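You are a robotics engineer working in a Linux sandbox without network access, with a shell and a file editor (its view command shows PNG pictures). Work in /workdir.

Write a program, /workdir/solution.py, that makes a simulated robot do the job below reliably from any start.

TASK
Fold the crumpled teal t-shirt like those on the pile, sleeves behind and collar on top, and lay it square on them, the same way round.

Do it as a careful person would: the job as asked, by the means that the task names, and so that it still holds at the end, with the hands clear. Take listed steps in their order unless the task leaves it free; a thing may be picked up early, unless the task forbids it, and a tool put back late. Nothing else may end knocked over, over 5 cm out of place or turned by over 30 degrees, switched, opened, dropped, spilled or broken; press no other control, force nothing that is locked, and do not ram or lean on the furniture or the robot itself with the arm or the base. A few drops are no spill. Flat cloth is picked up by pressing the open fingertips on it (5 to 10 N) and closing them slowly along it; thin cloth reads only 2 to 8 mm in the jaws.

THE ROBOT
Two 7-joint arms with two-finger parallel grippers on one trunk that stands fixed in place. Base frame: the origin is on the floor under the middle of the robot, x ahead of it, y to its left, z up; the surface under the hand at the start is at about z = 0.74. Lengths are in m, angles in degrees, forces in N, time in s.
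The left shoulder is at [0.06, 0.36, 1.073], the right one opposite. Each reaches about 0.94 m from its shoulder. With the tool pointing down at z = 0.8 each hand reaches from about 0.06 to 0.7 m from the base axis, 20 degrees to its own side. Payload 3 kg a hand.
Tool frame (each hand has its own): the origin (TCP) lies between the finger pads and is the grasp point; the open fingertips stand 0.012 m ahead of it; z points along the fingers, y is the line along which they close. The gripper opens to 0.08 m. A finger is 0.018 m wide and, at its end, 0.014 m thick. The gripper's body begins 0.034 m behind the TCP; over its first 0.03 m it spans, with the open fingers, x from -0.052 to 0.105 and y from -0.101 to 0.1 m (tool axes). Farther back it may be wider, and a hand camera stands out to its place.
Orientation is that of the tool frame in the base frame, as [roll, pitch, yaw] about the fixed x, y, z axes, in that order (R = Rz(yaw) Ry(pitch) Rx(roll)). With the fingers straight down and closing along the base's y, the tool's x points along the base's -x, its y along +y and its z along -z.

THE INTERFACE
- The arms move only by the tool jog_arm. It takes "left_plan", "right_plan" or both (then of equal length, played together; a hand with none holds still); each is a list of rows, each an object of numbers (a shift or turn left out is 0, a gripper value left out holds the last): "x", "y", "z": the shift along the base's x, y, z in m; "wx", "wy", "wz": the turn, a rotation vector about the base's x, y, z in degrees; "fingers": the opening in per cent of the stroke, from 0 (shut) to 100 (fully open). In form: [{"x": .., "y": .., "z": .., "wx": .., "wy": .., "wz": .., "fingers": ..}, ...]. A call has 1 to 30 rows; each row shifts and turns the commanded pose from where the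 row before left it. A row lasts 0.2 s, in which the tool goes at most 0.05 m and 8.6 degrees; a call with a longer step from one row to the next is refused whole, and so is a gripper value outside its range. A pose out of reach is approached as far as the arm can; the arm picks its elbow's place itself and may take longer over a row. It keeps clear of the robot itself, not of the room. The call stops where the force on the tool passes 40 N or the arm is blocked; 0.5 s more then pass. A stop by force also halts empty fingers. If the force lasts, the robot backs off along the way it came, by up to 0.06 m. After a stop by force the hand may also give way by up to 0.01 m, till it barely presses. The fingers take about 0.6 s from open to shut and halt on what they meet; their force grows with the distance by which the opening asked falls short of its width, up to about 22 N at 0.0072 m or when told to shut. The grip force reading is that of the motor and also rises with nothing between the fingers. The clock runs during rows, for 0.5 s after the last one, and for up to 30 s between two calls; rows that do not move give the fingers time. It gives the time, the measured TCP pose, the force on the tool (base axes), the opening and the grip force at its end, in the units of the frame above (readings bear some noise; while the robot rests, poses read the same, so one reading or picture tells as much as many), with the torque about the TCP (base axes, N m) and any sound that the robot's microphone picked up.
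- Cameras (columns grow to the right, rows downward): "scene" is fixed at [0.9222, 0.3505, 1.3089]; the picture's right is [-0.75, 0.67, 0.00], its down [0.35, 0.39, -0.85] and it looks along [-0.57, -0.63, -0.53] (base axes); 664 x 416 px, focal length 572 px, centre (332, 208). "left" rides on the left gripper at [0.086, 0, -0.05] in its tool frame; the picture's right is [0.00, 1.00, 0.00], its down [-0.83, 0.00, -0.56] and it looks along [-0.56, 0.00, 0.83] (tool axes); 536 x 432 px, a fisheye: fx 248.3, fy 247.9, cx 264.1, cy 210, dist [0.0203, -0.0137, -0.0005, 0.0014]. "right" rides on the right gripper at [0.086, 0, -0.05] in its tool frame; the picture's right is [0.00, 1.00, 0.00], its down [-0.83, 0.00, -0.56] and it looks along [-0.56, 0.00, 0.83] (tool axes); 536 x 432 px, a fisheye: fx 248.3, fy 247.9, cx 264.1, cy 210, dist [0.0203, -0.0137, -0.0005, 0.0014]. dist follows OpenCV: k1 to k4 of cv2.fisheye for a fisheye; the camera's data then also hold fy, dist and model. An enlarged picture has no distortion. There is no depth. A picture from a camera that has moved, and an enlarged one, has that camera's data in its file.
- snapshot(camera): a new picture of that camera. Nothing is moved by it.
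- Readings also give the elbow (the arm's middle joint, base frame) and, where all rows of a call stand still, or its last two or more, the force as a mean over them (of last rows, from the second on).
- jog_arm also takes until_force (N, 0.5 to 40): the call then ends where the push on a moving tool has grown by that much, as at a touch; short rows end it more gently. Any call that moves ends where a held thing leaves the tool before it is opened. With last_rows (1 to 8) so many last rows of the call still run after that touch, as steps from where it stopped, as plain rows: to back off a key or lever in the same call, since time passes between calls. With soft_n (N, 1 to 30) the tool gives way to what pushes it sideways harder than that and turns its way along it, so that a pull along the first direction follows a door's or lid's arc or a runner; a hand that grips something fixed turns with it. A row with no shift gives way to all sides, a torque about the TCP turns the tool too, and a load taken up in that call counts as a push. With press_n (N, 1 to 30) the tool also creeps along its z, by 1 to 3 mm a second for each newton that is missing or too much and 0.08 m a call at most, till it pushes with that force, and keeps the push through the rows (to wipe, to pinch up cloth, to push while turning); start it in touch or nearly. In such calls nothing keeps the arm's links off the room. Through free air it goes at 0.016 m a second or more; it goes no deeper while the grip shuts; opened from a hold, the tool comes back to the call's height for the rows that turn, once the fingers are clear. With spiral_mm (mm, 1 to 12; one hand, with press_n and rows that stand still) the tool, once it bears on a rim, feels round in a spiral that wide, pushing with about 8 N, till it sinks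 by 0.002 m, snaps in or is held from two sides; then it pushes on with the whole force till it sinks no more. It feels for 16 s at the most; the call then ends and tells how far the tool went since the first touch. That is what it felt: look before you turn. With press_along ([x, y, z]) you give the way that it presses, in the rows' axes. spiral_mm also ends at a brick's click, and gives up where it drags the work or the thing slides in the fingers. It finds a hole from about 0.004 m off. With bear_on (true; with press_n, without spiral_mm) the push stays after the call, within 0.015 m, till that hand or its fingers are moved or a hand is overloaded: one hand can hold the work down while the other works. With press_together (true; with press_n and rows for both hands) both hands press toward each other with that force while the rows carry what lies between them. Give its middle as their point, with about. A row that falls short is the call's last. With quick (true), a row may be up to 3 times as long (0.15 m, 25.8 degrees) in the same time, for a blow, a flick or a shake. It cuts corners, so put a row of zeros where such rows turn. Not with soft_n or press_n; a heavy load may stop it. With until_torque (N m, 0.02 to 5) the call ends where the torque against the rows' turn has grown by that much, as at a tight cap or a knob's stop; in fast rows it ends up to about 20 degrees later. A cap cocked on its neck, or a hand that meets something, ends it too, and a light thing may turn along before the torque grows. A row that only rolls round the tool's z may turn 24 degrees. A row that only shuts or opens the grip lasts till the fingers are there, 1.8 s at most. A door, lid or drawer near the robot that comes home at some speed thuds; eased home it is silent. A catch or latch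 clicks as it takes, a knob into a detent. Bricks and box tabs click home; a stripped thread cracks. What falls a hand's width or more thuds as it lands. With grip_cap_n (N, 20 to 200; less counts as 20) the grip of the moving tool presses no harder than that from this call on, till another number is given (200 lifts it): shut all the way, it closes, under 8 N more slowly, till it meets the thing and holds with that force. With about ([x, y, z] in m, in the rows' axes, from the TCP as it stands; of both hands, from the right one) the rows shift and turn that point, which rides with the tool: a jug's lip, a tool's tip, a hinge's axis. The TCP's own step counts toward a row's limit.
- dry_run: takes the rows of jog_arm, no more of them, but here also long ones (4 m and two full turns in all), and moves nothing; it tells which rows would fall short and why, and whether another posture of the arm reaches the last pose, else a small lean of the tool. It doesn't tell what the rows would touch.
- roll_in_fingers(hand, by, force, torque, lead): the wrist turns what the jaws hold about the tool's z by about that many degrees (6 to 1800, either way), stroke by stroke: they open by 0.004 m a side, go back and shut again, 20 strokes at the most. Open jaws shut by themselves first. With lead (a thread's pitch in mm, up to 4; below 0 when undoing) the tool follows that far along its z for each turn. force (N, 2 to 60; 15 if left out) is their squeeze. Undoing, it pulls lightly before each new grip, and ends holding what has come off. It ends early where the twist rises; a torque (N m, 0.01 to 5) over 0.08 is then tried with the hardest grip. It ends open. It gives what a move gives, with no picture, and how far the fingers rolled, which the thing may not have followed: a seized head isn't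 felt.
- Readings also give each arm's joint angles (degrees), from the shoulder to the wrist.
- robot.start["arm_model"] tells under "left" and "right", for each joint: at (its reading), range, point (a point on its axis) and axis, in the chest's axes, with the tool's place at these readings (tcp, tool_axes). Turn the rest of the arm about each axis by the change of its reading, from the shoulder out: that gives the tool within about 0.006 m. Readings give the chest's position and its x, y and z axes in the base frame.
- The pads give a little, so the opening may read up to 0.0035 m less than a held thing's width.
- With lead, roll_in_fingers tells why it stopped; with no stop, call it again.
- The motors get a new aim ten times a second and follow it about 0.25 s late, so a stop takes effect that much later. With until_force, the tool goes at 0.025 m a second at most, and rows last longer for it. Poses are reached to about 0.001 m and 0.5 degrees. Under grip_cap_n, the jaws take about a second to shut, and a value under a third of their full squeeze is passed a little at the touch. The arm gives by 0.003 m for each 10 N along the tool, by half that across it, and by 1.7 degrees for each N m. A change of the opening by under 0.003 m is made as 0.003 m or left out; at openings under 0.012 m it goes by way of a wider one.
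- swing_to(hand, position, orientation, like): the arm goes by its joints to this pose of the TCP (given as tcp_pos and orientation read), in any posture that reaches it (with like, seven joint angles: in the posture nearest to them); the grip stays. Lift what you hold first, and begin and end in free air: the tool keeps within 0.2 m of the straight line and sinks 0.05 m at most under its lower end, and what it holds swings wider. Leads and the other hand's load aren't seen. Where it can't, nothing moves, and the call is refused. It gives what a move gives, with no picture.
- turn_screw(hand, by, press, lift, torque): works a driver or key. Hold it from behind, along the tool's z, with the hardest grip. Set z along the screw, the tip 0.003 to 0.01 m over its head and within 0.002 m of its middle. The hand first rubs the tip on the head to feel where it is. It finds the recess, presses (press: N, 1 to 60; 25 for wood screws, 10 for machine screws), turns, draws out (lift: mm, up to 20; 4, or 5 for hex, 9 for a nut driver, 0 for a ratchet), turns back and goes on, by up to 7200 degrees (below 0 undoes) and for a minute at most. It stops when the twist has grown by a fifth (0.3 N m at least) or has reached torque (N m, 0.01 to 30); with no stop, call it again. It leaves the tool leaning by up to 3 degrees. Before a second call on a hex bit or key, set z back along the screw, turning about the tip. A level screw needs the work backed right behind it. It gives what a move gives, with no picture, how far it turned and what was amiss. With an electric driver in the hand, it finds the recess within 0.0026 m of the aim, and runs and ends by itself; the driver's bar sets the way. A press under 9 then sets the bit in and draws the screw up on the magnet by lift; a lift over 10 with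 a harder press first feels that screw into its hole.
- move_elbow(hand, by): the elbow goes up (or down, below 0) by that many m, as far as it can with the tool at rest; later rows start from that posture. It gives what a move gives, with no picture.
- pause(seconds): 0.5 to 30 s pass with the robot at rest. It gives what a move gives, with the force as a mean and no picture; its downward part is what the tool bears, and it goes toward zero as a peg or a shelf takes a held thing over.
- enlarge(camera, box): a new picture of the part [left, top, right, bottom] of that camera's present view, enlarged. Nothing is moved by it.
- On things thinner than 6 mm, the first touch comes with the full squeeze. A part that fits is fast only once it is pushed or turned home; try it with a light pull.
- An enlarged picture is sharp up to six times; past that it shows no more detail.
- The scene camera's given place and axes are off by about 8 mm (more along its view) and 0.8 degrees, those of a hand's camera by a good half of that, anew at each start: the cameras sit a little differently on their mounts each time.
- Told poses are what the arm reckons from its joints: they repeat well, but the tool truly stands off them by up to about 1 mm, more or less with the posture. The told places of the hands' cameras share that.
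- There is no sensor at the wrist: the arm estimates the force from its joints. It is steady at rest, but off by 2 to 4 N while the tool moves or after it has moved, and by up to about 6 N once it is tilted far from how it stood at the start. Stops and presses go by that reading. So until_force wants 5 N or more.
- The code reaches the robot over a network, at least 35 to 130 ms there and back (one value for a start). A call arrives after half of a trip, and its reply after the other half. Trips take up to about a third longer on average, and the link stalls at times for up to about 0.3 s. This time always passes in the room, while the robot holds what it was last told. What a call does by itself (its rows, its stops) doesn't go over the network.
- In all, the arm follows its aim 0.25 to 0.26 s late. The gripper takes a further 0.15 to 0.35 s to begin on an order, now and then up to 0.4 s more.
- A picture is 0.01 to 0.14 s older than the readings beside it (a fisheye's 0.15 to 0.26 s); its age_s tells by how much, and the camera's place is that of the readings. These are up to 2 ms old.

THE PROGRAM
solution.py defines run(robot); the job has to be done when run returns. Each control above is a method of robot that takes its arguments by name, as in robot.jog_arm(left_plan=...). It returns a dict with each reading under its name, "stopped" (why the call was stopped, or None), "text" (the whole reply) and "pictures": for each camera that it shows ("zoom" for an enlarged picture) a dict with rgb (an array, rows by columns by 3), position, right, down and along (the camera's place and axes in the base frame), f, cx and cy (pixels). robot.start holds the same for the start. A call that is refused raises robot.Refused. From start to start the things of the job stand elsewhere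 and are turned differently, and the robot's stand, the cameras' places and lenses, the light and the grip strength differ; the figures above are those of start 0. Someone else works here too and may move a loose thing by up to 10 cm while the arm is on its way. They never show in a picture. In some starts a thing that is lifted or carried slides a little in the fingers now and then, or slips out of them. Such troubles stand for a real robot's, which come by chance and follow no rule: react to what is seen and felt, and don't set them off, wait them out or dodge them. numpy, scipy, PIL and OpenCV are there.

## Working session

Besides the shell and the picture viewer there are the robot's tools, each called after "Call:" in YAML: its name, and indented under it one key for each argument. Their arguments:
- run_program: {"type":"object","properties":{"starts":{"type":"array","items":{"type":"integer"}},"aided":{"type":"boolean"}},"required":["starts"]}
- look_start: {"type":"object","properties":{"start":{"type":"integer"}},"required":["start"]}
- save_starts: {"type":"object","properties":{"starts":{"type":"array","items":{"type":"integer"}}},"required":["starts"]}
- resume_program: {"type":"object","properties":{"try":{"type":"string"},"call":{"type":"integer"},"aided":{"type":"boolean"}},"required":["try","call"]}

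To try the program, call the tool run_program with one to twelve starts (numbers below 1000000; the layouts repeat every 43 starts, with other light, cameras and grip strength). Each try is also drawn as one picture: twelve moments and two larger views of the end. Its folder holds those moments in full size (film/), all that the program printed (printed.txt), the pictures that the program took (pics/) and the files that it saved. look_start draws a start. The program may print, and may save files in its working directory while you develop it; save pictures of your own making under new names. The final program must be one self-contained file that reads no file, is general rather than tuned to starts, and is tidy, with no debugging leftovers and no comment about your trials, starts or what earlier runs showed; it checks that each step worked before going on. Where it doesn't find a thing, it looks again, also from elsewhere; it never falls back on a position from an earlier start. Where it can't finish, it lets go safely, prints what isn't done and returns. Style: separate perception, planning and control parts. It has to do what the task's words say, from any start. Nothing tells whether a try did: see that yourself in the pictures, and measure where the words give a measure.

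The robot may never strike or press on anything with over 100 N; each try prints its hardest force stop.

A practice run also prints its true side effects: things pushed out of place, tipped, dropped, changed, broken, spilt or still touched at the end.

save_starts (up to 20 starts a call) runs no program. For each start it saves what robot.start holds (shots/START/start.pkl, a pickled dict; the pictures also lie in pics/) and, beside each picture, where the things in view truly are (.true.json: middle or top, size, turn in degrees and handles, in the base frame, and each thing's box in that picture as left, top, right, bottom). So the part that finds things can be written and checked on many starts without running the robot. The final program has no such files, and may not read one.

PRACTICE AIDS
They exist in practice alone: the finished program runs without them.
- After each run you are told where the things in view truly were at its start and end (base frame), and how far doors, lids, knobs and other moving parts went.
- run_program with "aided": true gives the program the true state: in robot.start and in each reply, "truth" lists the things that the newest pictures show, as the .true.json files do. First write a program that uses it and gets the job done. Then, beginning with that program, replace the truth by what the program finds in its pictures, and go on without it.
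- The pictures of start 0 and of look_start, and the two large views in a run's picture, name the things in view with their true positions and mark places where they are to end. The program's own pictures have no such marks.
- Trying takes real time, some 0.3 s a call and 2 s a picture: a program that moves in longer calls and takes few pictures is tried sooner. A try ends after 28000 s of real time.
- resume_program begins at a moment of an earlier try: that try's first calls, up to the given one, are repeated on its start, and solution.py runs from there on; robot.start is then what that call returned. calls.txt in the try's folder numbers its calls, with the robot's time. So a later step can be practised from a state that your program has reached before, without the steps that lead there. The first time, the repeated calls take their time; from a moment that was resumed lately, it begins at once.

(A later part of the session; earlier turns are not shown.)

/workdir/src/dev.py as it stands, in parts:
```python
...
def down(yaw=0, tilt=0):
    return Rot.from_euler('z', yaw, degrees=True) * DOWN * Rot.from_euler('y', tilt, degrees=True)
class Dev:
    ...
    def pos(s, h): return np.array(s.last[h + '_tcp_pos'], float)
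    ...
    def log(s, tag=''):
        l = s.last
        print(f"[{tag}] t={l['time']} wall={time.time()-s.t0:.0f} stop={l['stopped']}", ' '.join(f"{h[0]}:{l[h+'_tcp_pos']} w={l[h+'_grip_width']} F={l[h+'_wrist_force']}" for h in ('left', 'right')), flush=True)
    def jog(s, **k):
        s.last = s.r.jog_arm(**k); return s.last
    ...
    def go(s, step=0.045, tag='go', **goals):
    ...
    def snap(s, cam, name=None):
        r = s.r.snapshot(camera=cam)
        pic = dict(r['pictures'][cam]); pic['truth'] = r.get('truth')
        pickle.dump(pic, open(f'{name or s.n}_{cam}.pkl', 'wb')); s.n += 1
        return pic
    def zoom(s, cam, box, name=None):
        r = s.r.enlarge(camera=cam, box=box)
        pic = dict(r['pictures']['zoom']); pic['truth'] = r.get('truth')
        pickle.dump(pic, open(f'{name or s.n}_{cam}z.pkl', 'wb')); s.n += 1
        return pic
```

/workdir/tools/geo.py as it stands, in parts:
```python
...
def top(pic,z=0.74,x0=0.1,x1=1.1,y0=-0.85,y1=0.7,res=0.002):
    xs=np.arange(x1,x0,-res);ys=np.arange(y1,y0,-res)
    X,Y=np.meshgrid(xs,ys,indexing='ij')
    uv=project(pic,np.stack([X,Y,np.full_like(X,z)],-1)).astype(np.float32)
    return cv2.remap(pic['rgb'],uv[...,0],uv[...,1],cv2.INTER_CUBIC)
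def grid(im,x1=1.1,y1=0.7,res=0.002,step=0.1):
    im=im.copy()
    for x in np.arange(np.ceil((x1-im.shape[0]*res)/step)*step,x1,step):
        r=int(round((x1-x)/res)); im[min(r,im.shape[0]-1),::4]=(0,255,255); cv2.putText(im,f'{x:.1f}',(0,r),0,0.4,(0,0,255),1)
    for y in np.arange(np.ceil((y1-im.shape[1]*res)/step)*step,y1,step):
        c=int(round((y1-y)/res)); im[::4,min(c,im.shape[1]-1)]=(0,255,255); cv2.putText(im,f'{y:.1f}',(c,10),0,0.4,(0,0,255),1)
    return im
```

View /workdir/runs/005_start1/film.png

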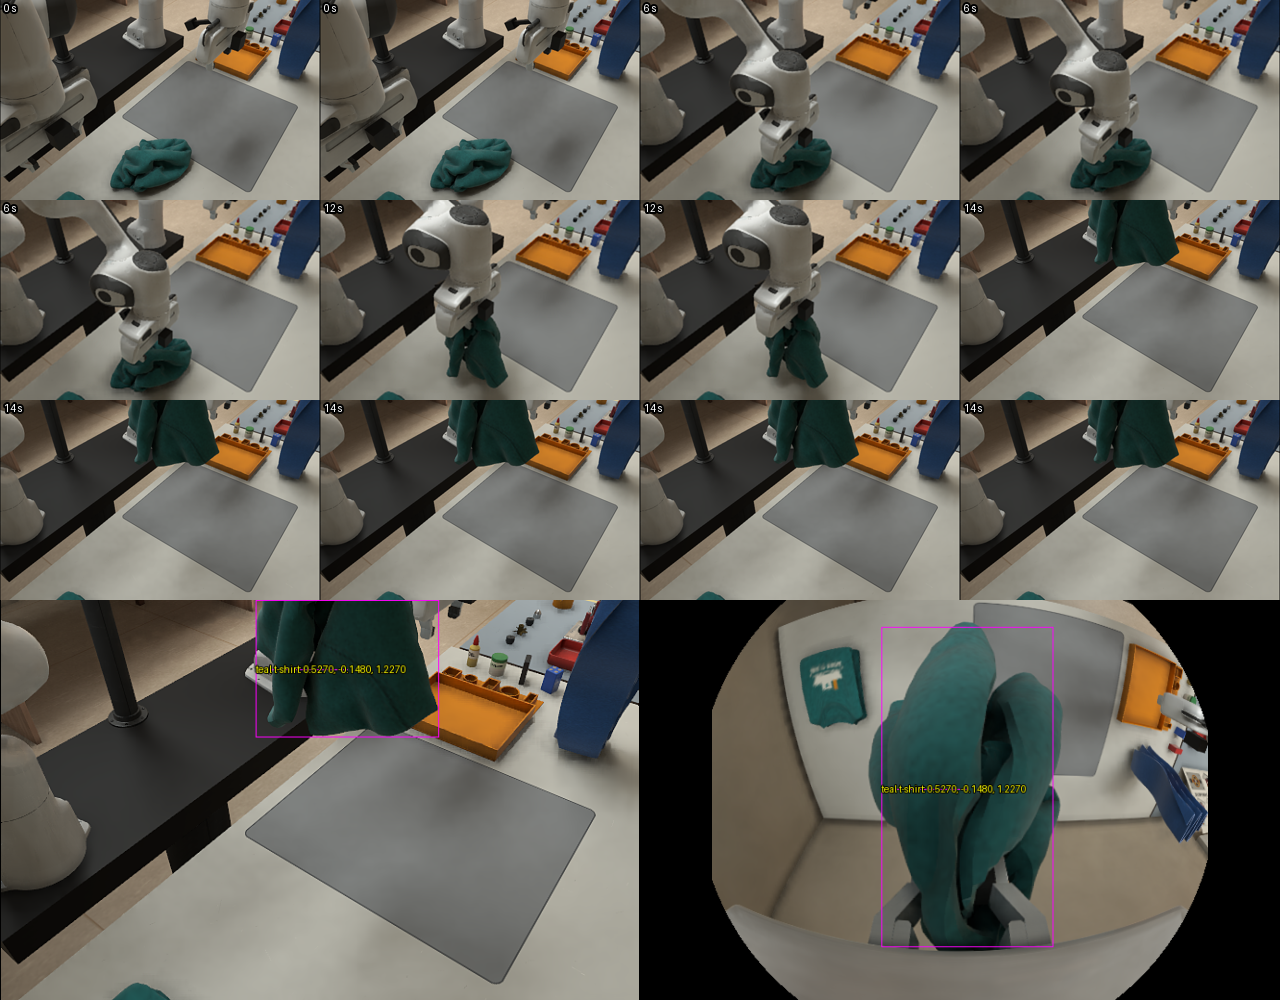

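```bash
cd /workdir; cat runs/005_start1/pics/003_zoom.json; python3 -c "
import cv2,numpy as np
a=[cv2.imread(f'runs/005_start1/pics/{n}.png') for n in ['003_zoom','006_zoom']]
print(a[0].shape)
cv2.imwrite('view/a.png',np.hstack(a))"
```

```text
{"position": [0.4734, -0.4975, 1.0194], "right": [-0.0008, 1.0, -0.0006], "down": [0.8273, 0.001, 0.5618], "along": [0.5618, -0.0001, -0.8273], "f": 319.3, "cx": 265.4, "cy": 470.0, "age_s": 0.223}(536, 536, 3)
```

View /workdir/view/a.png

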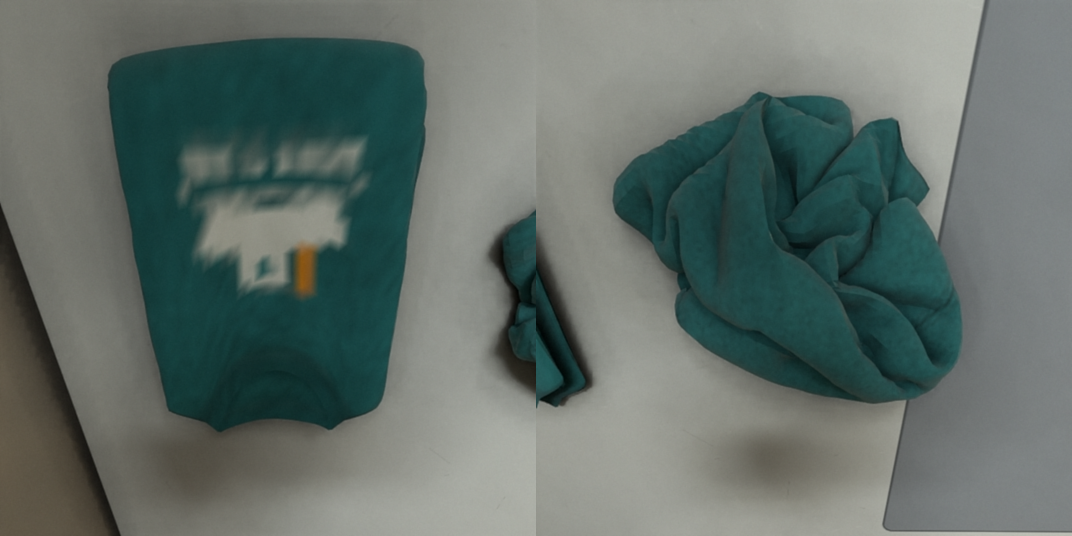

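```bash
cd /workdir; which gcc g++ cc clang tcc; python3 -c "import numba" ; python3 --version; cat >> src/dev.py <<'E'
    def truth(s):
        t = [t for t in s.last.get('truth', []) if t['name'] == 'teal t-shirt']
        if t: print('   truth', t[0]['own_corners'], t[0]['neck'], t[0]['lies_open'], t[0]['top_z']); return t[0]
    def pinch(s, z0=0.80, press=7, **goals):
        s.go(**{h: ([g[0][0], g[0][1], z0], down(g[1]), g[2]) for h, g in goals.items()}, tag='over')
        s.go(**{h: ([g[0][0], g[0][1], 0.758], down(g[1]), g[2]) for h, g in goals.items()}, step=0.015, tag='down')
        s.jog(**{h + '_plan': [dict(fingers=g[2])] * 3 + [dict(fingers=float(f)) for f in np.linspace(g[2], 0, 6)[1:]] for h, g in goals.items()}, press_n=press)
        s.log('pinch')
E
cat > exp.py <<'E'
def run(robot):
    d = Dev(robot)
    d.go(right=([0.457, -0.30, 0.87], down(), 50))
    d.pinch(right=([0.457, -0.30], 0, 50))
    d.snap('right', 'a')
    d.go(right=([0.46, -0.25, 1.0],), step=0.04); d.truth()
    d.go(right=([0.48, -0.15, 1.42],), left=([0.45, 0.3, 1.1], Rot.from_euler('x', -55, degrees=True) * down(-90))); d.truth()
    d.snap('scene', 'b'); d.snap('left', 'b'); d.snap('right', 'b')
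    d.log('end')
E
cat src/dev.py exp.py > solution.py
```

```text
Python 3.13.15
which: no gcc in (/usr/local/sbin:/usr/local/bin:/usr/sbin:/usr/bin:/sbin:/bin)
which: no g++ in (/usr/local/sbin:/usr/local/bin:/usr/sbin:/usr/bin:/sbin:/bin)
which: no cc in (/usr/local/sbin:/usr/local/bin:/usr/sbin:/usr/bin:/sbin:/bin)
which: no clang in (/usr/local/sbin:/usr/local/bin:/usr/sbin:/usr/bin:/sbin:/bin)
which: no tcc in (/usr/local/sbin:/usr/local/bin:/usr/sbin:/usr/bin:/sbin:/bin)
Traceback (most recent call last):
  File "<string>", line 1, in <module>
    import numba
ModuleNotFoundError: No module named 'numba'
```

Call:
resume_program:
  try: "runs/005_start1"
  call: 6
  aided: true

```text
start 1: the program ran to its end; ended at 21 s after 10 calls; force stops 0; side effects: ts tee is still touched; picture: runs/006_start1/film.png
truly, at the start (base frame, m): teal t-shirt middle [0.52, -0.208, 0.766], its own corners (two of the hem, then the upper outer ends) [[0.454, -0.302, 0.742], [0.462, -0.128, 0.747], [0.515, -0.166, 0.741], [0.51, -0.253, 0.741]], the middle of its top edge [0.543, -0.141, 0.751], 22% lying open; folded teal t-shirt middle [0.5, -0.497, 0.771], turned -89.0 degrees; folded teal t-shirt middle [0.51, -0.493, 0.75], turned -91.0 degrees
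truly, at the end (base frame, m): teal t-shirt middle [0.499, -0.149, 1.19], its own corners (two of the hem, then the upper outer ends) [[0.474, -0.151, 1.406], [0.428, -0.167, 1.157], [0.465, -0.146, 0.973], [0.524, -0.22, 1.134]], the middle of its top edge [0.507, -0.174, 1.052], 10% lying open
[go] t=6.1 wall=1 stop=None l:[0.4502, 0.2493, 1.0501] w=0.08 F=[2.3, 0.3, 1.0] r:[0.4572, -0.3009, 0.8692] w=0.04 F=[0.9, 0.9, -1.5]
[over] t=7.1 wall=2 stop=None l:[0.45, 0.2496, 1.0502] w=0.08 F=[0.1, 0.1, -0.4] r:[0.4571, -0.2997, 0.8005] w=0.04 F=[-0.4, -1.2, -1.1]
[down] t=8.3 wall=6 stop=None l:[0.4501, 0.2496, 1.0501] w=0.08 F=[1.2, -0.5, 0.4] r:[0.4571, -0.2998, 0.7583] w=0.0398 F=[-0.9, -0.4, 2.3]
[pinch] t=15.7 wall=45 stop=None l:[0.4501, 0.2497, 1.0501] w=0.08 F=[0.8, -0.2, 0.4] r:[0.4581, -0.2987, 0.7572] w=0.0079 F=[0.0, 0.8, 7.3]
[go] t=17.8 wall=61 stop=None l:[0.4505, 0.2495, 1.0499] w=0.08 F=[1.0, 0.9, -0.1] r:[0.459, -0.2515, 0.9971] w=0.0048 F=[-0.3, 0.1, -1.2]
   truth [[0.454, -0.253, 0.983], [0.389, -0.306, 0.748], [0.515, -0.166, 0.741], [0.496, -0.25, 0.741]] [0.544, -0.139, 0.749] 0.18 1.004
[go] t=21.1 wall=72 stop=None l:[0.4506, 0.3007, 1.1001] w=0.08 F=[2.4, 0.8, -0.9] r:[0.4796, -0.1491, 1.4202] w=0.0048 F=[0.2, -0.4, -2.3]
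   truth [[0.475, -0.15, 1.406], [0.431, -0.154, 1.154], [0.475, -0.122, 0.972], [0.525, -0.212, 1.131]] [0.515, -0.156, 1.05] 0.11 1.425
[end] t=21.1 wall=76 stop=None l:[0.4506, 0.3007, 1.1001] w=0.08 F=[2.4, 0.8, -0.9] r:[0.4796, -0.1491, 1.4202] w=0.0048 F=[0.2, -0.4, -2.3]
```

```bash
cd /workdir; cat > tools/show.py <<'E'
import sys,pickle,glob,cv2,numpy as np,os
# show.py run name1 name2 ... : montage of saved pictures
run=glob.glob(f'runs/{int(sys.argv[1]):03d}_*')[0]
ims=[]
for n in sys.argv[2:]:
    for f in sorted(glob.glob(f'{run}/{n}.pkl'),key=os.path.getmtime):
        im=pickle.load(open(f,'rb'))['rgb'][:,:,::-1].copy()
        k=432/im.shape[0]; im=cv2.resize(im,None,fx=k,fy=k,interpolation=cv2.INTER_AREA)
        cv2.putText(im,os.path.basename(f)[:-4],(5,18),0,0.6,(0,255,255),1); ims.append(im)
rows=[];cur=[]
for im in ims:
    if sum(i.shape[1] for i in cur)+im.shape[1]>1900: rows.append(cur);cur=[]
    cur.append(im)
rows.append(cur)
rows=[np.hstack(r) for r in rows];W=max(r.shape[1] for r in rows)
cv2.imwrite('view/a.png',np.vstack([np.pad(r,((0,0),(0,W-r.shape[1]),(0,0))) for r in rows]))
E
python3 tools/show.py 6 'a_*' 'b_*'; cat runs/006_start1/calls.txt | tail -12
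```

```text
5 4.3 s snapshot
6 4.4 s enlarge
7 6.1 s jog_arm
8 7.1 s jog_arm
9 8.3 s jog_arm
10 15.7 s jog_arm
11 15.8 s snapshot
12 17.8 s jog_arm
13 21.1 s jog_arm
14 21.2 s snapshot
15 21.3 s snapshot
16 21.4 s snapshot
```

View /workdir/view/a.png

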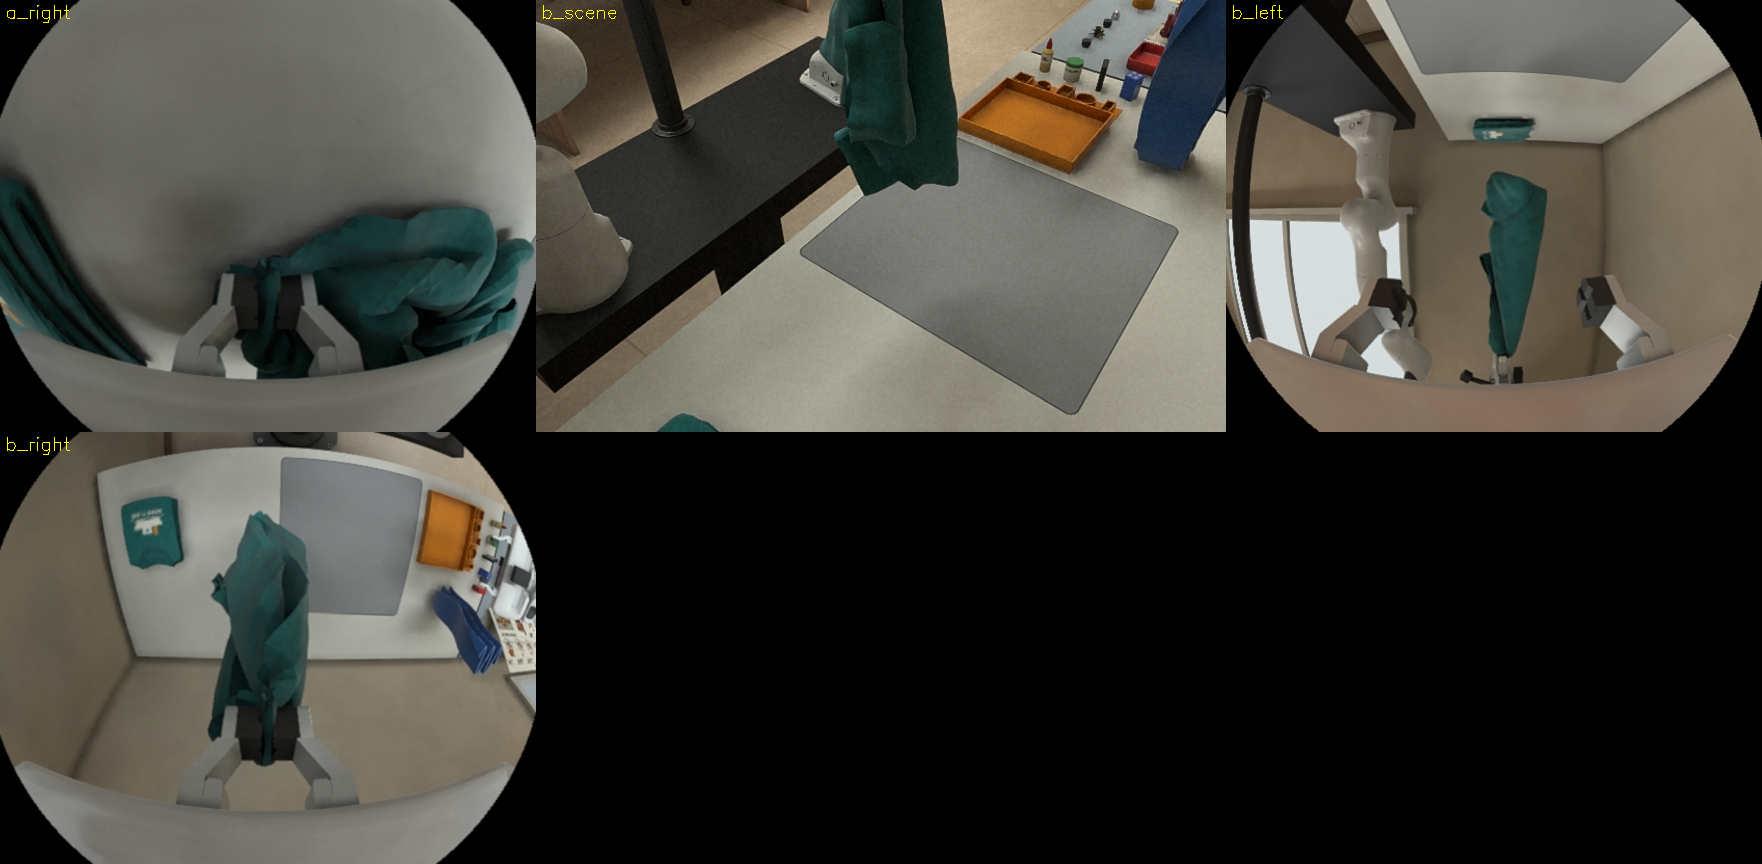

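```bash
cd /workdir; cat > exp.py <<'E'
def run(robot):
    d = Dev(robot)
    d.go(left=([0.45, 0.45, 1.05], down()))
    d.go(right=([0.5, 0.15, 1.24],)); d.truth()
    d.go(right=([0.5, 0.12, 1.12],), step=0.03); d.truth()
    d.go(right=([0.5, -0.28, 0.78],), step=0.03); d.truth()
    d.go(left=([0.58, 0.05, 1.05], down()))
    d.snap('scene', 'b'); d.snap('left', 'b')
    d.log('end')
E
cat src/dev.py exp.py > solution.py
```

```text
(no output)
```

Call:
resume_program:
  try: "runs/006_start1"
  call: 16
  aided: true

```text
start 1: the program ran to its end; ended at 36 s after 7 calls; force stops 0; side effects: ts tee is still touched; picture: runs/007_start1/film.png
truly, at the start (base frame, m): teal t-shirt middle [0.52, -0.208, 0.766], its own corners (two of the hem, then the upper outer ends) [[0.454, -0.302, 0.742], [0.462, -0.128, 0.747], [0.515, -0.166, 0.741], [0.51, -0.253, 0.741]], the middle of its top edge [0.543, -0.141, 0.751], 22% lying open; folded teal t-shirt middle [0.5, -0.497, 0.771], turned -89.0 degrees; folded teal t-shirt middle [0.51, -0.493, 0.75], turned -91.0 degrees
truly, at the end (base frame, m): teal t-shirt middle [0.524, -0.07, 0.755], its own corners (two of the hem, then the upper outer ends) [[0.495, -0.281, 0.765], [0.453, -0.063, 0.742], [0.476, 0.129, 0.741], [0.545, -0.063, 0.741]], the middle of its top edge [0.55, 0.073, 0.742], 38% lying open; folded teal t-shirt middle [0.51, -0.493, 0.75], turned -91.0 degrees; folded teal t-shirt middle [0.5, -0.497, 0.771], turned -89.0 degrees
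[go] t=24.6 wall=10 stop=None l:[0.4483, 0.4501, 1.0514] w=0.08 F=[1.0, 0.3, 0.4] r:[0.4792, -0.1492, 1.4199] w=0.0048 F=[-0.1, -0.2, -1.8]
[go] t=26.8 wall=18 stop=None l:[0.4487, 0.4495, 1.0513] w=0.08 F=[1.1, 1.5, 0.2] r:[0.5009, 0.15, 1.2405] w=0.0048 F=[0.3, -1.4, -2.5]
   truth [[0.497, 0.149, 1.226], [0.455, 0.168, 0.975], [0.498, 0.213, 0.796], [0.549, 0.114, 0.946]] [0.533, 0.173, 0.87] 0.11 1.245
[go] t=28.4 wall=24 stop=None l:[0.4487, 0.45, 1.0511] w=0.08 F=[1.4, 2.0, 0.5] r:[0.4998, 0.1188, 1.1199] w=0.0048 F=[0.1, -0.8, -1.9]
   truth [[0.496, 0.118, 1.106], [0.458, 0.108, 0.854], [0.481, 0.136, 0.741], [0.554, 0.05, 0.833]] [0.546, 0.131, 0.748] 0.13 1.124
[go] t=32.6 wall=41 stop=None l:[0.4486, 0.45, 1.0511] w=0.08 F=[1.5, 1.6, 1.5] r:[0.4995, -0.28, 0.7793] w=0.0048 F=[-0.1, 0.9, -0.6]
   truth [[0.495, -0.281, 0.765], [0.453, -0.063, 0.742], [0.476, 0.129, 0.741], [0.545, -0.063, 0.741]] [0.55, 0.073, 0.742] 0.38 0.785
[go] t=35.3 wall=52 stop=None l:[0.5797, 0.0487, 1.05] w=0.08 F=[-0.1, 0.6, 1.6] r:[0.4995, -0.2797, 0.7796] w=0.0048 F=[-0.3, 0.2, -2.5]
[end] t=35.3 wall=54 stop=None l:[0.5797, 0.0487, 1.05] w=0.08 F=[-0.1, 0.6, 1.6] r:[0.4995, -0.2797, 0.7796] w=0.0048 F=[-0.3, 0.2, -2.5]
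```

```bash
cd /workdir; python3 tools/show.py 7 'b_*'; tail -1 runs/007_start1/calls.txt
```

```text
23 35.5 s snapshot
```

View /workdir/view/a.png

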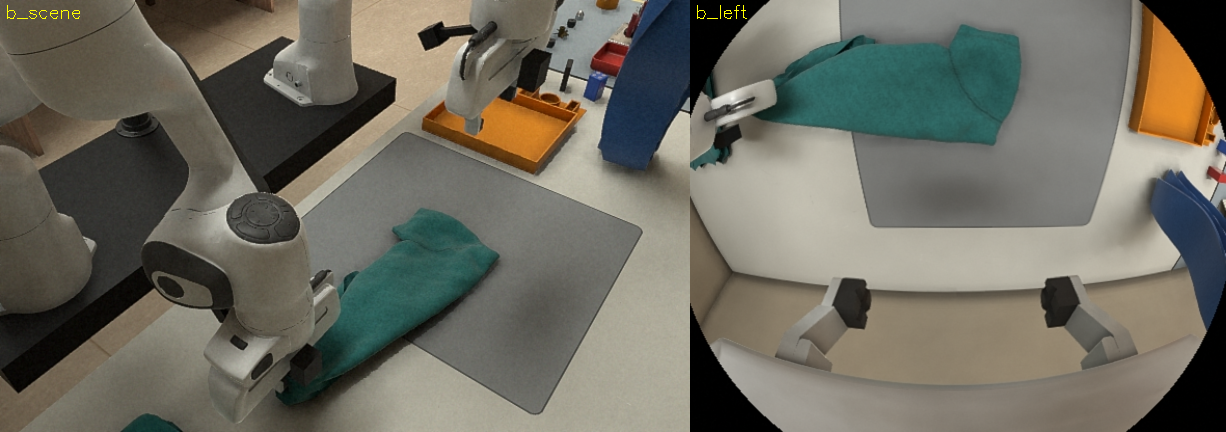

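```bash
cd /workdir; cat > exp.py <<'E'
def run(robot):
    d = Dev(robot)
    d.go(left=([0.46, -0.055, 0.85], down(-80), 40))
    d.pinch(left=([0.46, -0.058], -80, 40)); d.truth()
    d.go(left=([0.5, 0.03, 0.95], down(-90)), right=([0.5, -0.2, 0.95], down(45)), step=0.03); d.truth()
    d.go(left=([0.5, 0.08, 1.22], down(-90)), right=([0.5, -0.17, 1.22], down(90))); d.truth()
    d.snap('scene', 'a')
    for k in range(3):
        d.go(left=(d.pos('left') + [0, 0.012, 0],)); d.truth()
    d.snap('scene', 'b'); d.snap('left', 'b')
    d.log('end')
E
cat src/dev.py exp.py > solution.py
```

```text
(no output)
```

Call:
resume_program:
  try: "runs/007_start1"
  call: 23
  aided: true

```text
start 1: the program ran to its end; ended at 50 s after 12 calls; force stops 0; side effects: ts tee is still touched; picture: runs/008_start1/film.png
truly, at the start (base frame, m): teal t-shirt middle [0.52, -0.208, 0.766], its own corners (two of the hem, then the upper outer ends) [[0.454, -0.302, 0.742], [0.462, -0.128, 0.747], [0.515, -0.166, 0.741], [0.51, -0.253, 0.741]], the middle of its top edge [0.543, -0.141, 0.751], 22% lying open; folded teal t-shirt middle [0.5, -0.497, 0.771], turned -89.0 degrees; folded teal t-shirt middle [0.51, -0.493, 0.75], turned -91.0 degrees
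truly, at the end (base frame, m): teal t-shirt middle [0.504, 0.009, 1.092], its own corners (two of the hem, then the upper outer ends) [[0.501, -0.173, 1.206], [0.499, 0.109, 1.211], [0.474, 0.154, 1.016], [0.541, -0.118, 0.938]], the middle of its top edge [0.507, 0.078, 0.952], 19% lying open
[go] t=38.2 wall=12 stop=None l:[0.4598, -0.0543, 0.8499] w=0.0322 F=[2.1, 0.8, 1.0] r:[0.4994, -0.2801, 0.7796] w=0.0048 F=[0.3, -0.1, -2.0]
[over] t=39.2 wall=17 stop=None l:[0.4601, -0.0585, 0.8003] w=0.0322 F=[0.9, 1.1, 0.5] r:[0.4993, -0.28, 0.7797] w=0.0048 F=[0.5, 0.2, -2.3]
[down] t=40.4 wall=23 stop=None l:[0.4598, -0.0579, 0.7592] w=0.0322 F=[0.4, 0.4, 3.7] r:[0.4993, -0.2799, 0.7797] w=0.0048 F=[0.1, 0.0, -2.1]
[pinch] t=42.8 wall=34 stop=None l:[0.4607, -0.0579, 0.7573] w=0.0031 F=[2.6, 0.4, 6.5] r:[0.4994, -0.28, 0.7796] w=0.0048 F=[0.1, -0.4, -2.0]
   truth [[0.495, -0.281, 0.765], [0.462, -0.063, 0.748], [0.475, 0.128, 0.741], [0.545, -0.063, 0.741]] [0.548, 0.07, 0.742] 0.36 0.785
[go] t=45.0 wall=44 stop=None l:[0.4994, 0.0312, 0.9479] w=0.0031 F=[0.0, 1.9, -0.4] r:[0.4999, -0.1999, 0.95] w=0.0047 F=[-0.9, -0.4, -2.3]
   truth [[0.498, -0.204, 0.936], [0.499, 0.026, 0.939], [0.457, 0.047, 0.747], [0.545, -0.063, 0.741]] [0.549, 0.073, 0.742] 0.24 0.955
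[go] t=47.0 wall=53 stop=None l:[0.5004, 0.0796, 1.2203] w=0.003 F=[1.6, -0.1, 0.5] r:[0.5, -0.1697, 1.2207] w=0.0046 F=[-0.3, 0.2, -0.9]
   truth [[0.501, -0.175, 1.206], [0.5, 0.075, 1.211], [0.455, 0.121, 1.02], [0.508, -0.14, 0.93]] [0.508, 0.071, 0.948] 0.17 1.225
[go] t=47.9 wall=57 stop=None l:[0.5002, 0.0909, 1.2195] w=0.003 F=[1.7, -0.4, 0.0] r:[0.5002, -0.1697, 1.2199] w=0.0046 F=[-0.4, 1.6, -0.6]
   truth [[0.501, -0.175, 1.205], [0.5, 0.086, 1.211], [0.465, 0.134, 1.018], [0.521, -0.135, 0.931]] [0.509, 0.072, 0.949] 0.18 1.224
[go] t=48.7 wall=61 stop=None l:[0.4994, 0.1029, 1.22] w=0.003 F=[0.9, -1.7, 0.0] r:[0.5003, -0.1692, 1.22] w=0.0046 F=[-0.6, 3.2, -0.6]
   truth [[0.501, -0.174, 1.205], [0.499, 0.098, 1.211], [0.472, 0.147, 1.016], [0.534, -0.124, 0.934]] [0.506, 0.074, 0.95] 0.18 1.224
[go] t=49.5 wall=64 stop=None l:[0.4989, 0.1136, 1.2212] w=0.003 F=[0.8, -4.2, -0.3] r:[0.5002, -0.1683, 1.2202] w=0.0046 F=[-0.2, 5.3, -0.6]
   truth [[0.501, -0.173, 1.205], [0.498, 0.109, 1.212], [0.475, 0.156, 1.016], [0.541, -0.109, 0.938]] [0.505, 0.078, 0.953] 0.19 1.224
[end] t=49.5 wall=67 stop=None l:[0.4989, 0.1136, 1.2212] w=0.003 F=[0.8, -4.2, -0.3] r:[0.5002, -0.1683, 1.2202] w=0.0046 F=[-0.2, 5.3, -0.6]
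```

```bash
cd /workdir; python3 tools/show.py 8 'a_*' 'b_*'; tail -1 runs/008_start1/calls.txt
```

```text
35 49.6 s snapshot
```

View /workdir/view/a.png

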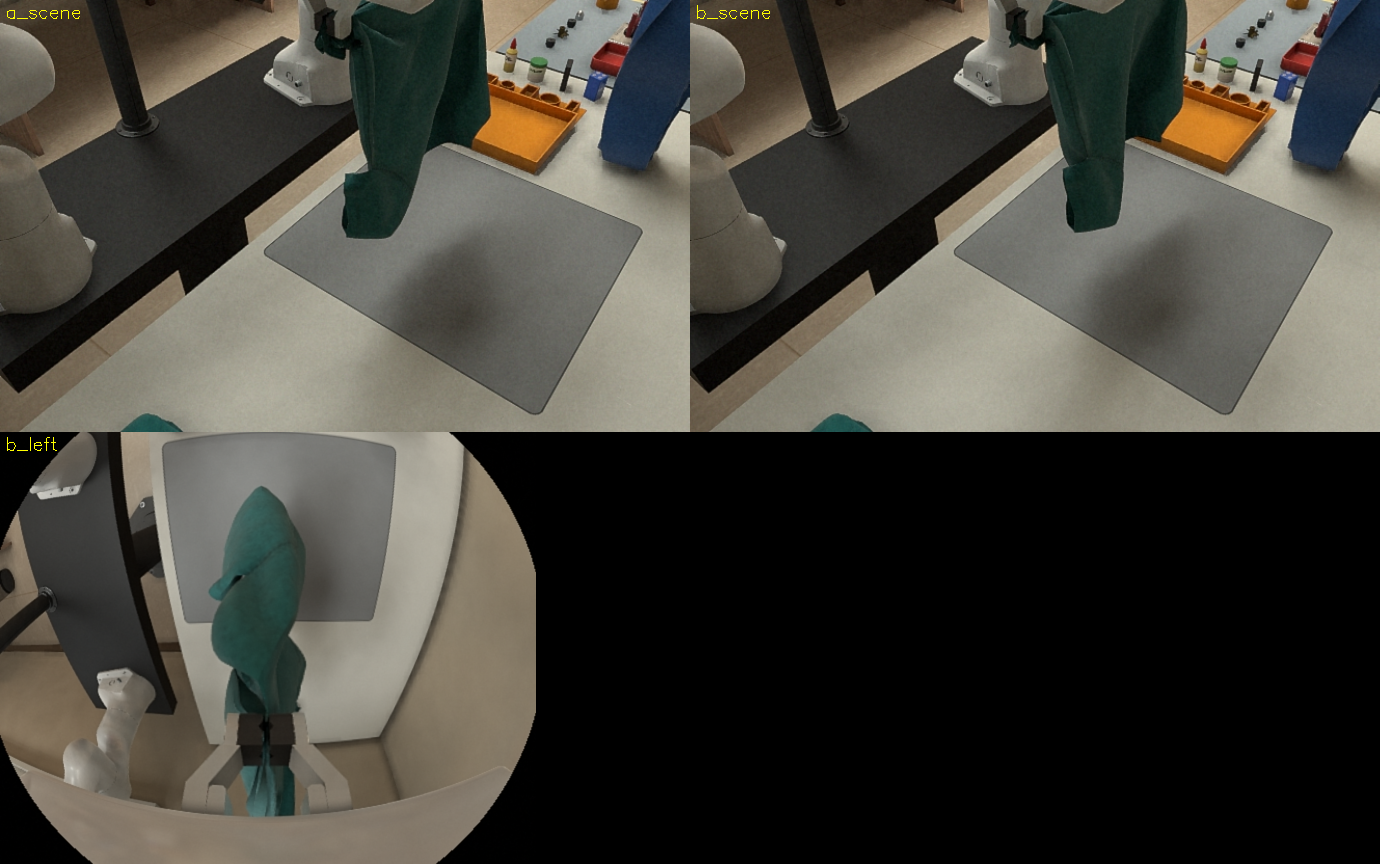

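```bash
cd /workdir; cat > exp.py <<'E'
def run(robot):
    d = Dev(robot)
    d.go(left=([0.66, 0.105, 1.05],), right=([0.66, -0.168, 1.05],), step=0.03); d.truth()
    d.go(left=([0.63, 0.105, 0.97],), right=([0.63, -0.168, 0.97],), step=0.03); d.truth()
    d.go(left=([0.36, 0.105, 0.765],), right=([0.36, -0.168, 0.765],), step=0.03); d.truth()
    d.jog(left_plan=[dict(fingers=40)], right_plan=[dict(fingers=40)])
    d.go(left=([0.36, 0.12, 0.85],), right=([0.36, -0.18, 0.85],)); d.truth()
    d.go(left=([0.45, 0.35, 1.05], down()), right=([0.58, -0.03, 1.05], down(), 100)); d.truth()
    d.snap('scene', 'b'); d.snap('right', 'b'); d.zoom('right', [110, 0, 420, 260], 'c')
    d.log('end')
E
cat src/dev.py exp.py > solution.py
```

```text
(no output)
```

Call:
resume_program:
  try: "runs/008_start1"
  call: 35
  aided: true

```text
start 1: the program ran to its end; ended at 61 s after 9 calls; force stops 0; side effects: none; picture: runs/009_start1/film.png
truly, at the start (base frame, m): teal t-shirt middle [0.52, -0.208, 0.766], its own corners (two of the hem, then the upper outer ends) [[0.454, -0.302, 0.742], [0.462, -0.128, 0.747], [0.515, -0.166, 0.741], [0.51, -0.253, 0.741]], the middle of its top edge [0.543, -0.141, 0.751], 22% lying open; folded teal t-shirt middle [0.5, -0.497, 0.771], turned -89.0 degrees; folded teal t-shirt middle [0.51, -0.493, 0.75], turned -91.0 degrees
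truly, at the end (base frame, m): teal t-shirt middle [0.474, 0.012, 0.75], its own corners (two of the hem, then the upper outer ends) [[0.357, -0.161, 0.744], [0.35, 0.101, 0.748], [0.526, 0.158, 0.742], [0.631, -0.131, 0.746]], the middle of its top edge [0.612, 0.087, 0.75], 61% lying open; cell tester middle [0.491, 0.687, 0.772], turned -76.0 degrees; grease pot middle [0.423, 0.687, 0.763], turned -83.0 degrees
[go] t=51.9 wall=9 stop=None l:[0.6605, 0.1058, 1.0507] w=0.003 F=[0.6, -3.7, 1.4] r:[0.6602, -0.1684, 1.0507] w=0.0046 F=[-2.2, 2.0, -1.7]
   truth [[0.661, -0.174, 1.036], [0.66, 0.101, 1.041], [0.649, 0.148, 0.845], [0.715, -0.123, 0.769]] [0.689, 0.077, 0.782] 0.21 1.055
[go] t=53.0 wall=13 stop=None l:[0.6295, 0.1049, 0.9703] w=0.003 F=[1.6, -1.1, -0.1] r:[0.63, -0.1682, 0.9695] w=0.0046 F=[-0.4, 3.0, -1.9]
   truth [[0.631, -0.173, 0.955], [0.629, 0.1, 0.961], [0.59, 0.147, 0.768], [0.681, -0.118, 0.741]] [0.664, 0.072, 0.742] 0.22 0.974
[go] t=56.0 wall=25 stop=None l:[0.3605, 0.1058, 0.7646] w=0.003 F=[0.6, -1.4, 2.0] r:[0.3609, -0.1686, 0.766] w=0.0046 F=[0.3, 3.3, -0.2]
   truth [[0.362, -0.173, 0.751], [0.361, 0.1, 0.755], [0.526, 0.158, 0.743], [0.631, -0.13, 0.747]] [0.611, 0.087, 0.753] 0.59 0.781
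[go] t=58.2 wall=33 stop=None l:[0.3601, 0.1191, 0.8491] w=0.032 F=[1.8, 1.4, 0.1] r:[0.3603, -0.1799, 0.8499] w=0.0316 F=[0.4, 1.2, -2.8]
   truth [[0.357, -0.161, 0.744], [0.35, 0.101, 0.748], [0.526, 0.158, 0.742], [0.631, -0.131, 0.746]] [0.612, 0.087, 0.75] 0.61 0.777
[go] t=61.0 wall=34 stop=None l:[0.4503, 0.3506, 1.0508] w=0.032 F=[1.7, 1.3, -0.4] r:[0.5804, -0.0307, 1.0499] w=0.08 F=[-0.8, 0.4, -0.9]
   truth [[0.357, -0.161, 0.744], [0.35, 0.101, 0.748], [0.526, 0.158, 0.742], [0.631, -0.131, 0.746]] [0.612, 0.087, 0.75] 0.61 0.777
[end] t=61.0 wall=36 stop=None l:[0.4503, 0.3506, 1.0508] w=0.032 F=[1.7, 1.3, -0.4] r:[0.5804, -0.0307, 1.0499] w=0.08 F=[-0.8, 0.4, -0.9]
```

```bash
cd /workdir; python3 tools/show.py 9 'b_*' 'c_*'; tail -1 runs/009_start1/calls.txt
```

```text
44 61.3 s enlarge
```

View /workdir/view/a.png

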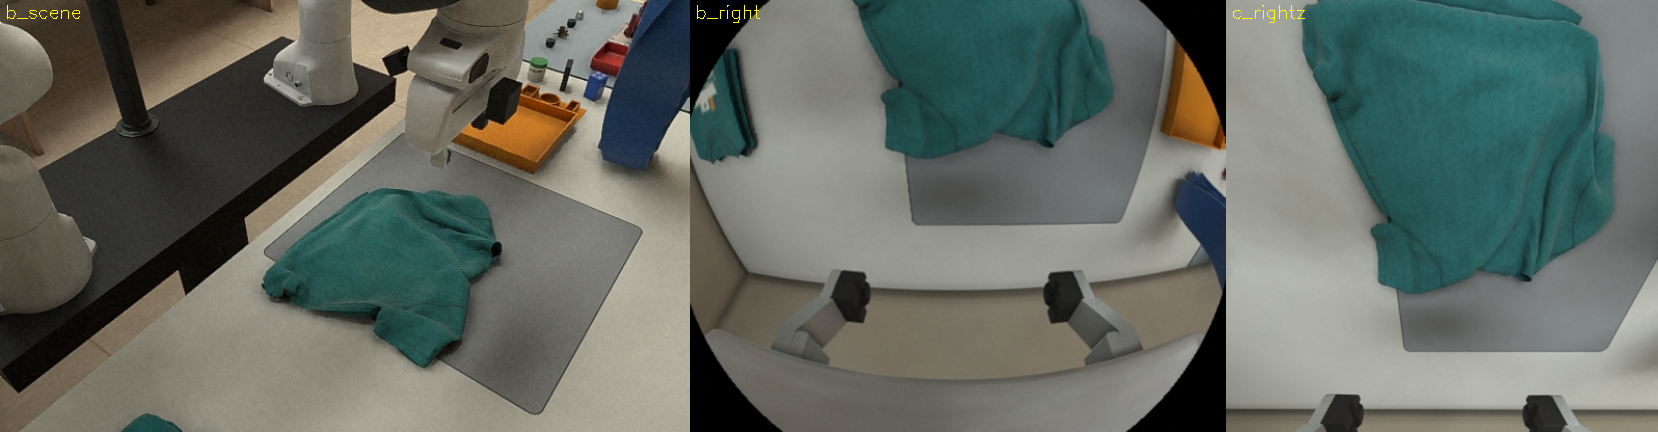

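```bash
cd /workdir; cat >> src/dev.py <<'E'
    def survey(s, h, c, name, height=0.42, half=0.33, yaw=0, move=True):
        R = down(yaw, 20)
        cam = np.array([c[0] - 0.03, c[1], 0.74 + height])
        if move: s.go(**{h: (cam - R.apply([0.086, 0, -0.05]), R, 100)}, tag='look')
        pic = s.snap(h, name)
        return s.zoom(h, [90, 0, 440, 320], name)
E
cat > tools/tv.py <<'E'
import sys,pickle,glob,cv2,numpy as np,os
sys.path.insert(0,'tools')
from geo import *
# tv.py run name... : top views with truth
run=glob.glob(f'runs/{int(sys.argv[1]):03d}_*')[0]
ims=[]
for n in sys.argv[2:]:
    for f in sorted(glob.glob(f'{run}/{n}.pkl'),key=os.path.getmtime):
        pic=pickle.load(open(f,'rb'))
        t=[t for t in (pic.get('truth') or []) if t['name']=='teal t-shirt']
        c=np.round(t[0]['centre'],2) if t else np.round(pic['position'],2)
        x1,y1=c[0]+0.33,c[1]+0.33
        im=top(pic,0.745,x1-0.66,x1,y1-0.66,y1,0.001)[:660,:660,::-1]
        im=np.clip(im.astype(float)*1.3,0,255).astype(np.uint8)
        im=grid(im,x1,y1,0.001)
        if t:
            for k,p in enumerate(t[0]['own_corners']+[t[0]['neck']]):
                q=(int((y1-p[1])*1000),int((x1-p[0])*1000)); cv2.circle(im,q,4,(0,0,255),1); cv2.putText(im,['H0','H1','S1','S0','N'][k],(q[0]+5,q[1]),0,0.4,(0,0,255),1)
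        cv2.putText(im,os.path.basename(f)[:-4],(40,650),0,0.6,(255,0,0),1); ims.append(im)
while len(ims)>3 and len(ims)%3: ims.append(ims[0]*0)
cv2.imwrite('view/a.png',np.vstack([np.hstack(ims[i:i+3]) for i in range(0,len(ims),3)]))
E
python3 - <<'E'
import numpy as np
exec(open('/workdir/src/dev.py').read())
print(down(0,20).apply([0,0,1]), down(0,20).apply([-.56,0,.83]))
E
cat > exp.py <<'E'
def run(robot):
    d = Dev(robot)
    d.survey('right', [0.48, 0.0], 'a')
    d.survey('right', [0.48, 0.0], 'b', height=0.3)
E
cat src/dev.py exp.py > solution.py
```

```text
[-3.42020143e-01  1.56964543e-16 -9.39692621e-01] [ 2.42351149e-01  8.92920606e-17 -9.71476156e-01]
```

Call:
resume_program:
  try: "runs/009_start1"
  call: 44
  aided: true

```text
start 1: the program ran to its end; ended at 64 s after 6 calls; force stops 0; side effects: none; picture: runs/010_start1/film.png
truly, at the start (base frame, m): teal t-shirt middle [0.52, -0.208, 0.766], its own corners (two of the hem, then the upper outer ends) [[0.454, -0.302, 0.742], [0.462, -0.128, 0.747], [0.515, -0.166, 0.741], [0.51, -0.253, 0.741]], the middle of its top edge [0.543, -0.141, 0.751], 22% lying open; folded teal t-shirt middle [0.5, -0.497, 0.771], turned -89.0 degrees; folded teal t-shirt middle [0.51, -0.493, 0.75], turned -91.0 degrees
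truly, at the end (base frame, m): teal t-shirt middle [0.474, 0.012, 0.75], its own corners (two of the hem, then the upper outer ends) [[0.357, -0.161, 0.744], [0.35, 0.101, 0.748], [0.526, 0.158, 0.742], [0.631, -0.131, 0.746]], the middle of its top edge [0.612, 0.087, 0.75], 61% lying open; cell tester middle [0.491, 0.687, 0.772], turned -76.0 degrees; grease pot middle [0.423, 0.687, 0.763], turned -83.0 degrees
[look] t=62.5 wall=1 stop=None l:[0.4504, 0.3505, 1.0505] w=0.032 F=[1.6, 1.9, 0.0] r:[0.514, -0.0004, 1.0836] w=0.08 F=[0.5, -1.0, -1.2]
[look] t=63.9 wall=3 stop=None l:[0.4503, 0.3505, 1.0505] w=0.032 F=[0.8, 2.2, 1.3] r:[0.5139, 0.0007, 0.9643] w=0.08 F=[-0.3, -1.0, -0.8]
```

```bash
cd /workdir; python3 tools/tv.py 10 'a_*' 'b_rightz'; tail -1 runs/010_start1/calls.txt; cat runs/010_start1/pics/*zoom.json
```

```text
50 64.1 s enlarge
{"position": [0.4937, -0.031, 1.0997], "right": [0.0022, 1.0, 0.0002], "down": [0.8275, -0.002, 0.5615], "along": [0.5615, -0.001, -0.8275], "f": 262.3, "cx": 265.5, "cy": 419.4, "age_s": 0.213}{"position": [0.4502, -0.0005, 1.16], "right": [-0.004, 1.0, -0.0045], "down": [0.9692, 0.0049, 0.2465], "along": [0.2465, -0.0034, -0.9692], "f": 216.1, "cx": 265.5, "cy": 366.8, "age_s": 0.216}{"position": [0.4501, 0.0005, 1.0399], "right": [0.004, 1.0, -0.0018], "down": [0.9696, -0.0034, 0.2449], "along": [0.2449, -0.0027, -0.9696], "f": 216.1, "cx": 265.5, "cy": 366.8, "age_s": 0.238}
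```

View /workdir/view/a.png

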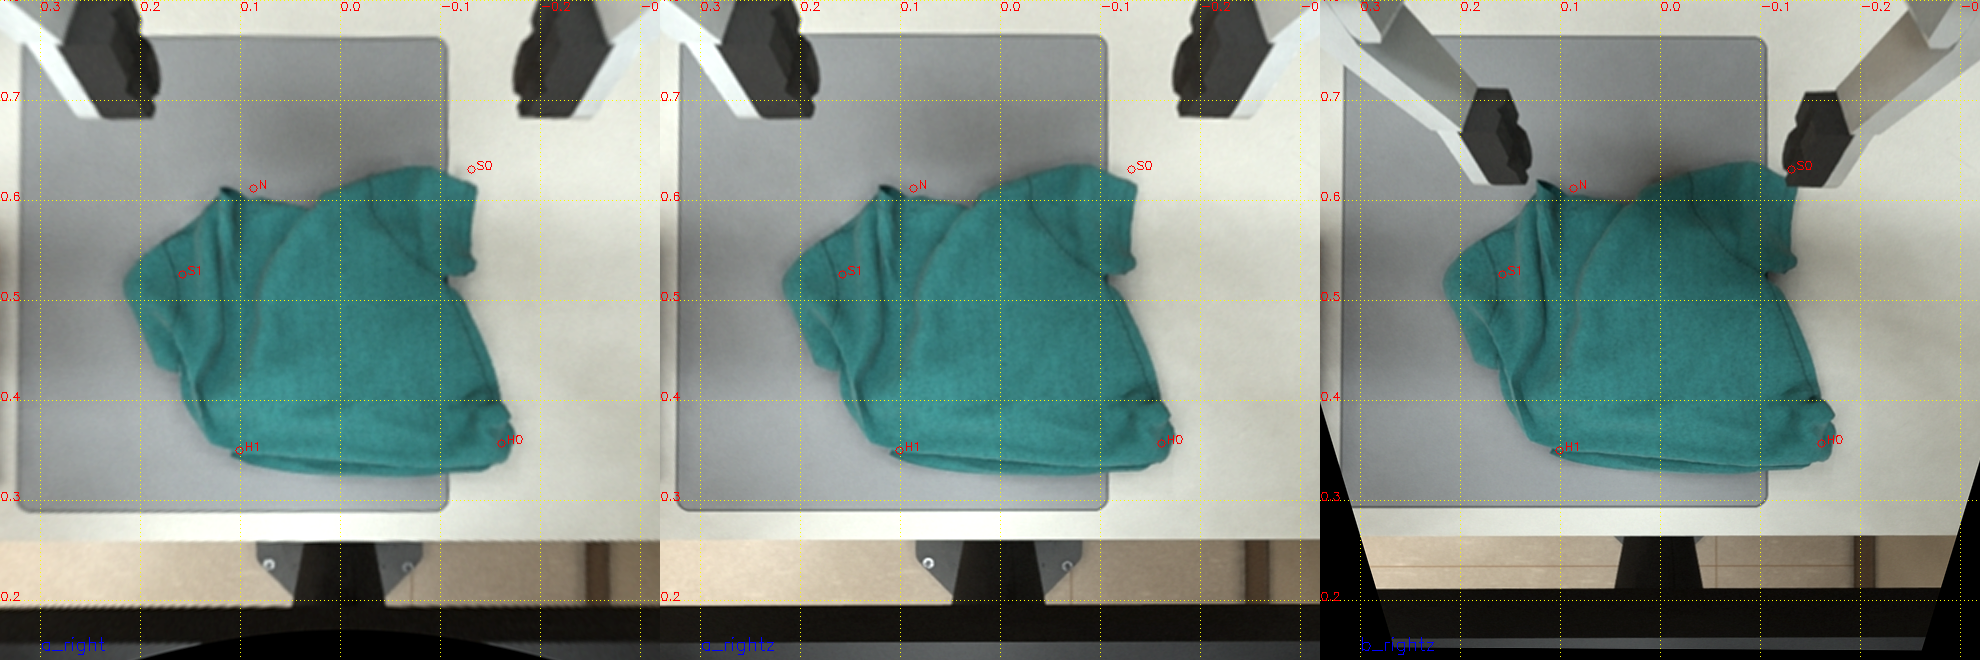

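```bash
cd /workdir; cat > exp.py <<'E'
def run(robot):
    d = Dev(robot)
    d.go(left=([0.55, 0.18, 0.87], down(-50), 40), right=([0.622, -0.05, 0.87], down(90), 40))
    d.pinch(left=([0.55, 0.18], -50, 40), right=([0.622, -0.05], 90, 40)); d.truth()
    d.go(left=([0.5, 0.18, 0.95], down(-90)), right=([0.5, -0.06, 0.95], down(90)), step=0.03); d.truth()
    d.go(left=([0.5, 0.19, 1.2], down(-90)), right=([0.5, -0.07, 1.2], down(90))); d.truth()
    d.snap('scene', 'a')
    d.go(left=([0.32, 0.19, 1.08],), right=([0.32, -0.07, 1.08],), step=0.03); d.truth()
    d.go(left=([0.72, 0.19, 0.765],), right=([0.72, -0.07, 0.765],), step=0.03); d.truth()
    d.jog(left_plan=[dict(fingers=40)], right_plan=[dict(fingers=40)])
    d.go(left=([0.72, 0.19, 0.85],), right=([0.72, -0.07, 0.85],)); d.truth()
    d.go(left=([0.45, 0.35, 1.05], down()), right=([0.58, -0.03, 1.05], down(), 100)); d.truth()
    d.survey('right', [0.52, 0.06], 'b')
E
cat src/dev.py exp.py > solution.py
```

```text
(no output)
```

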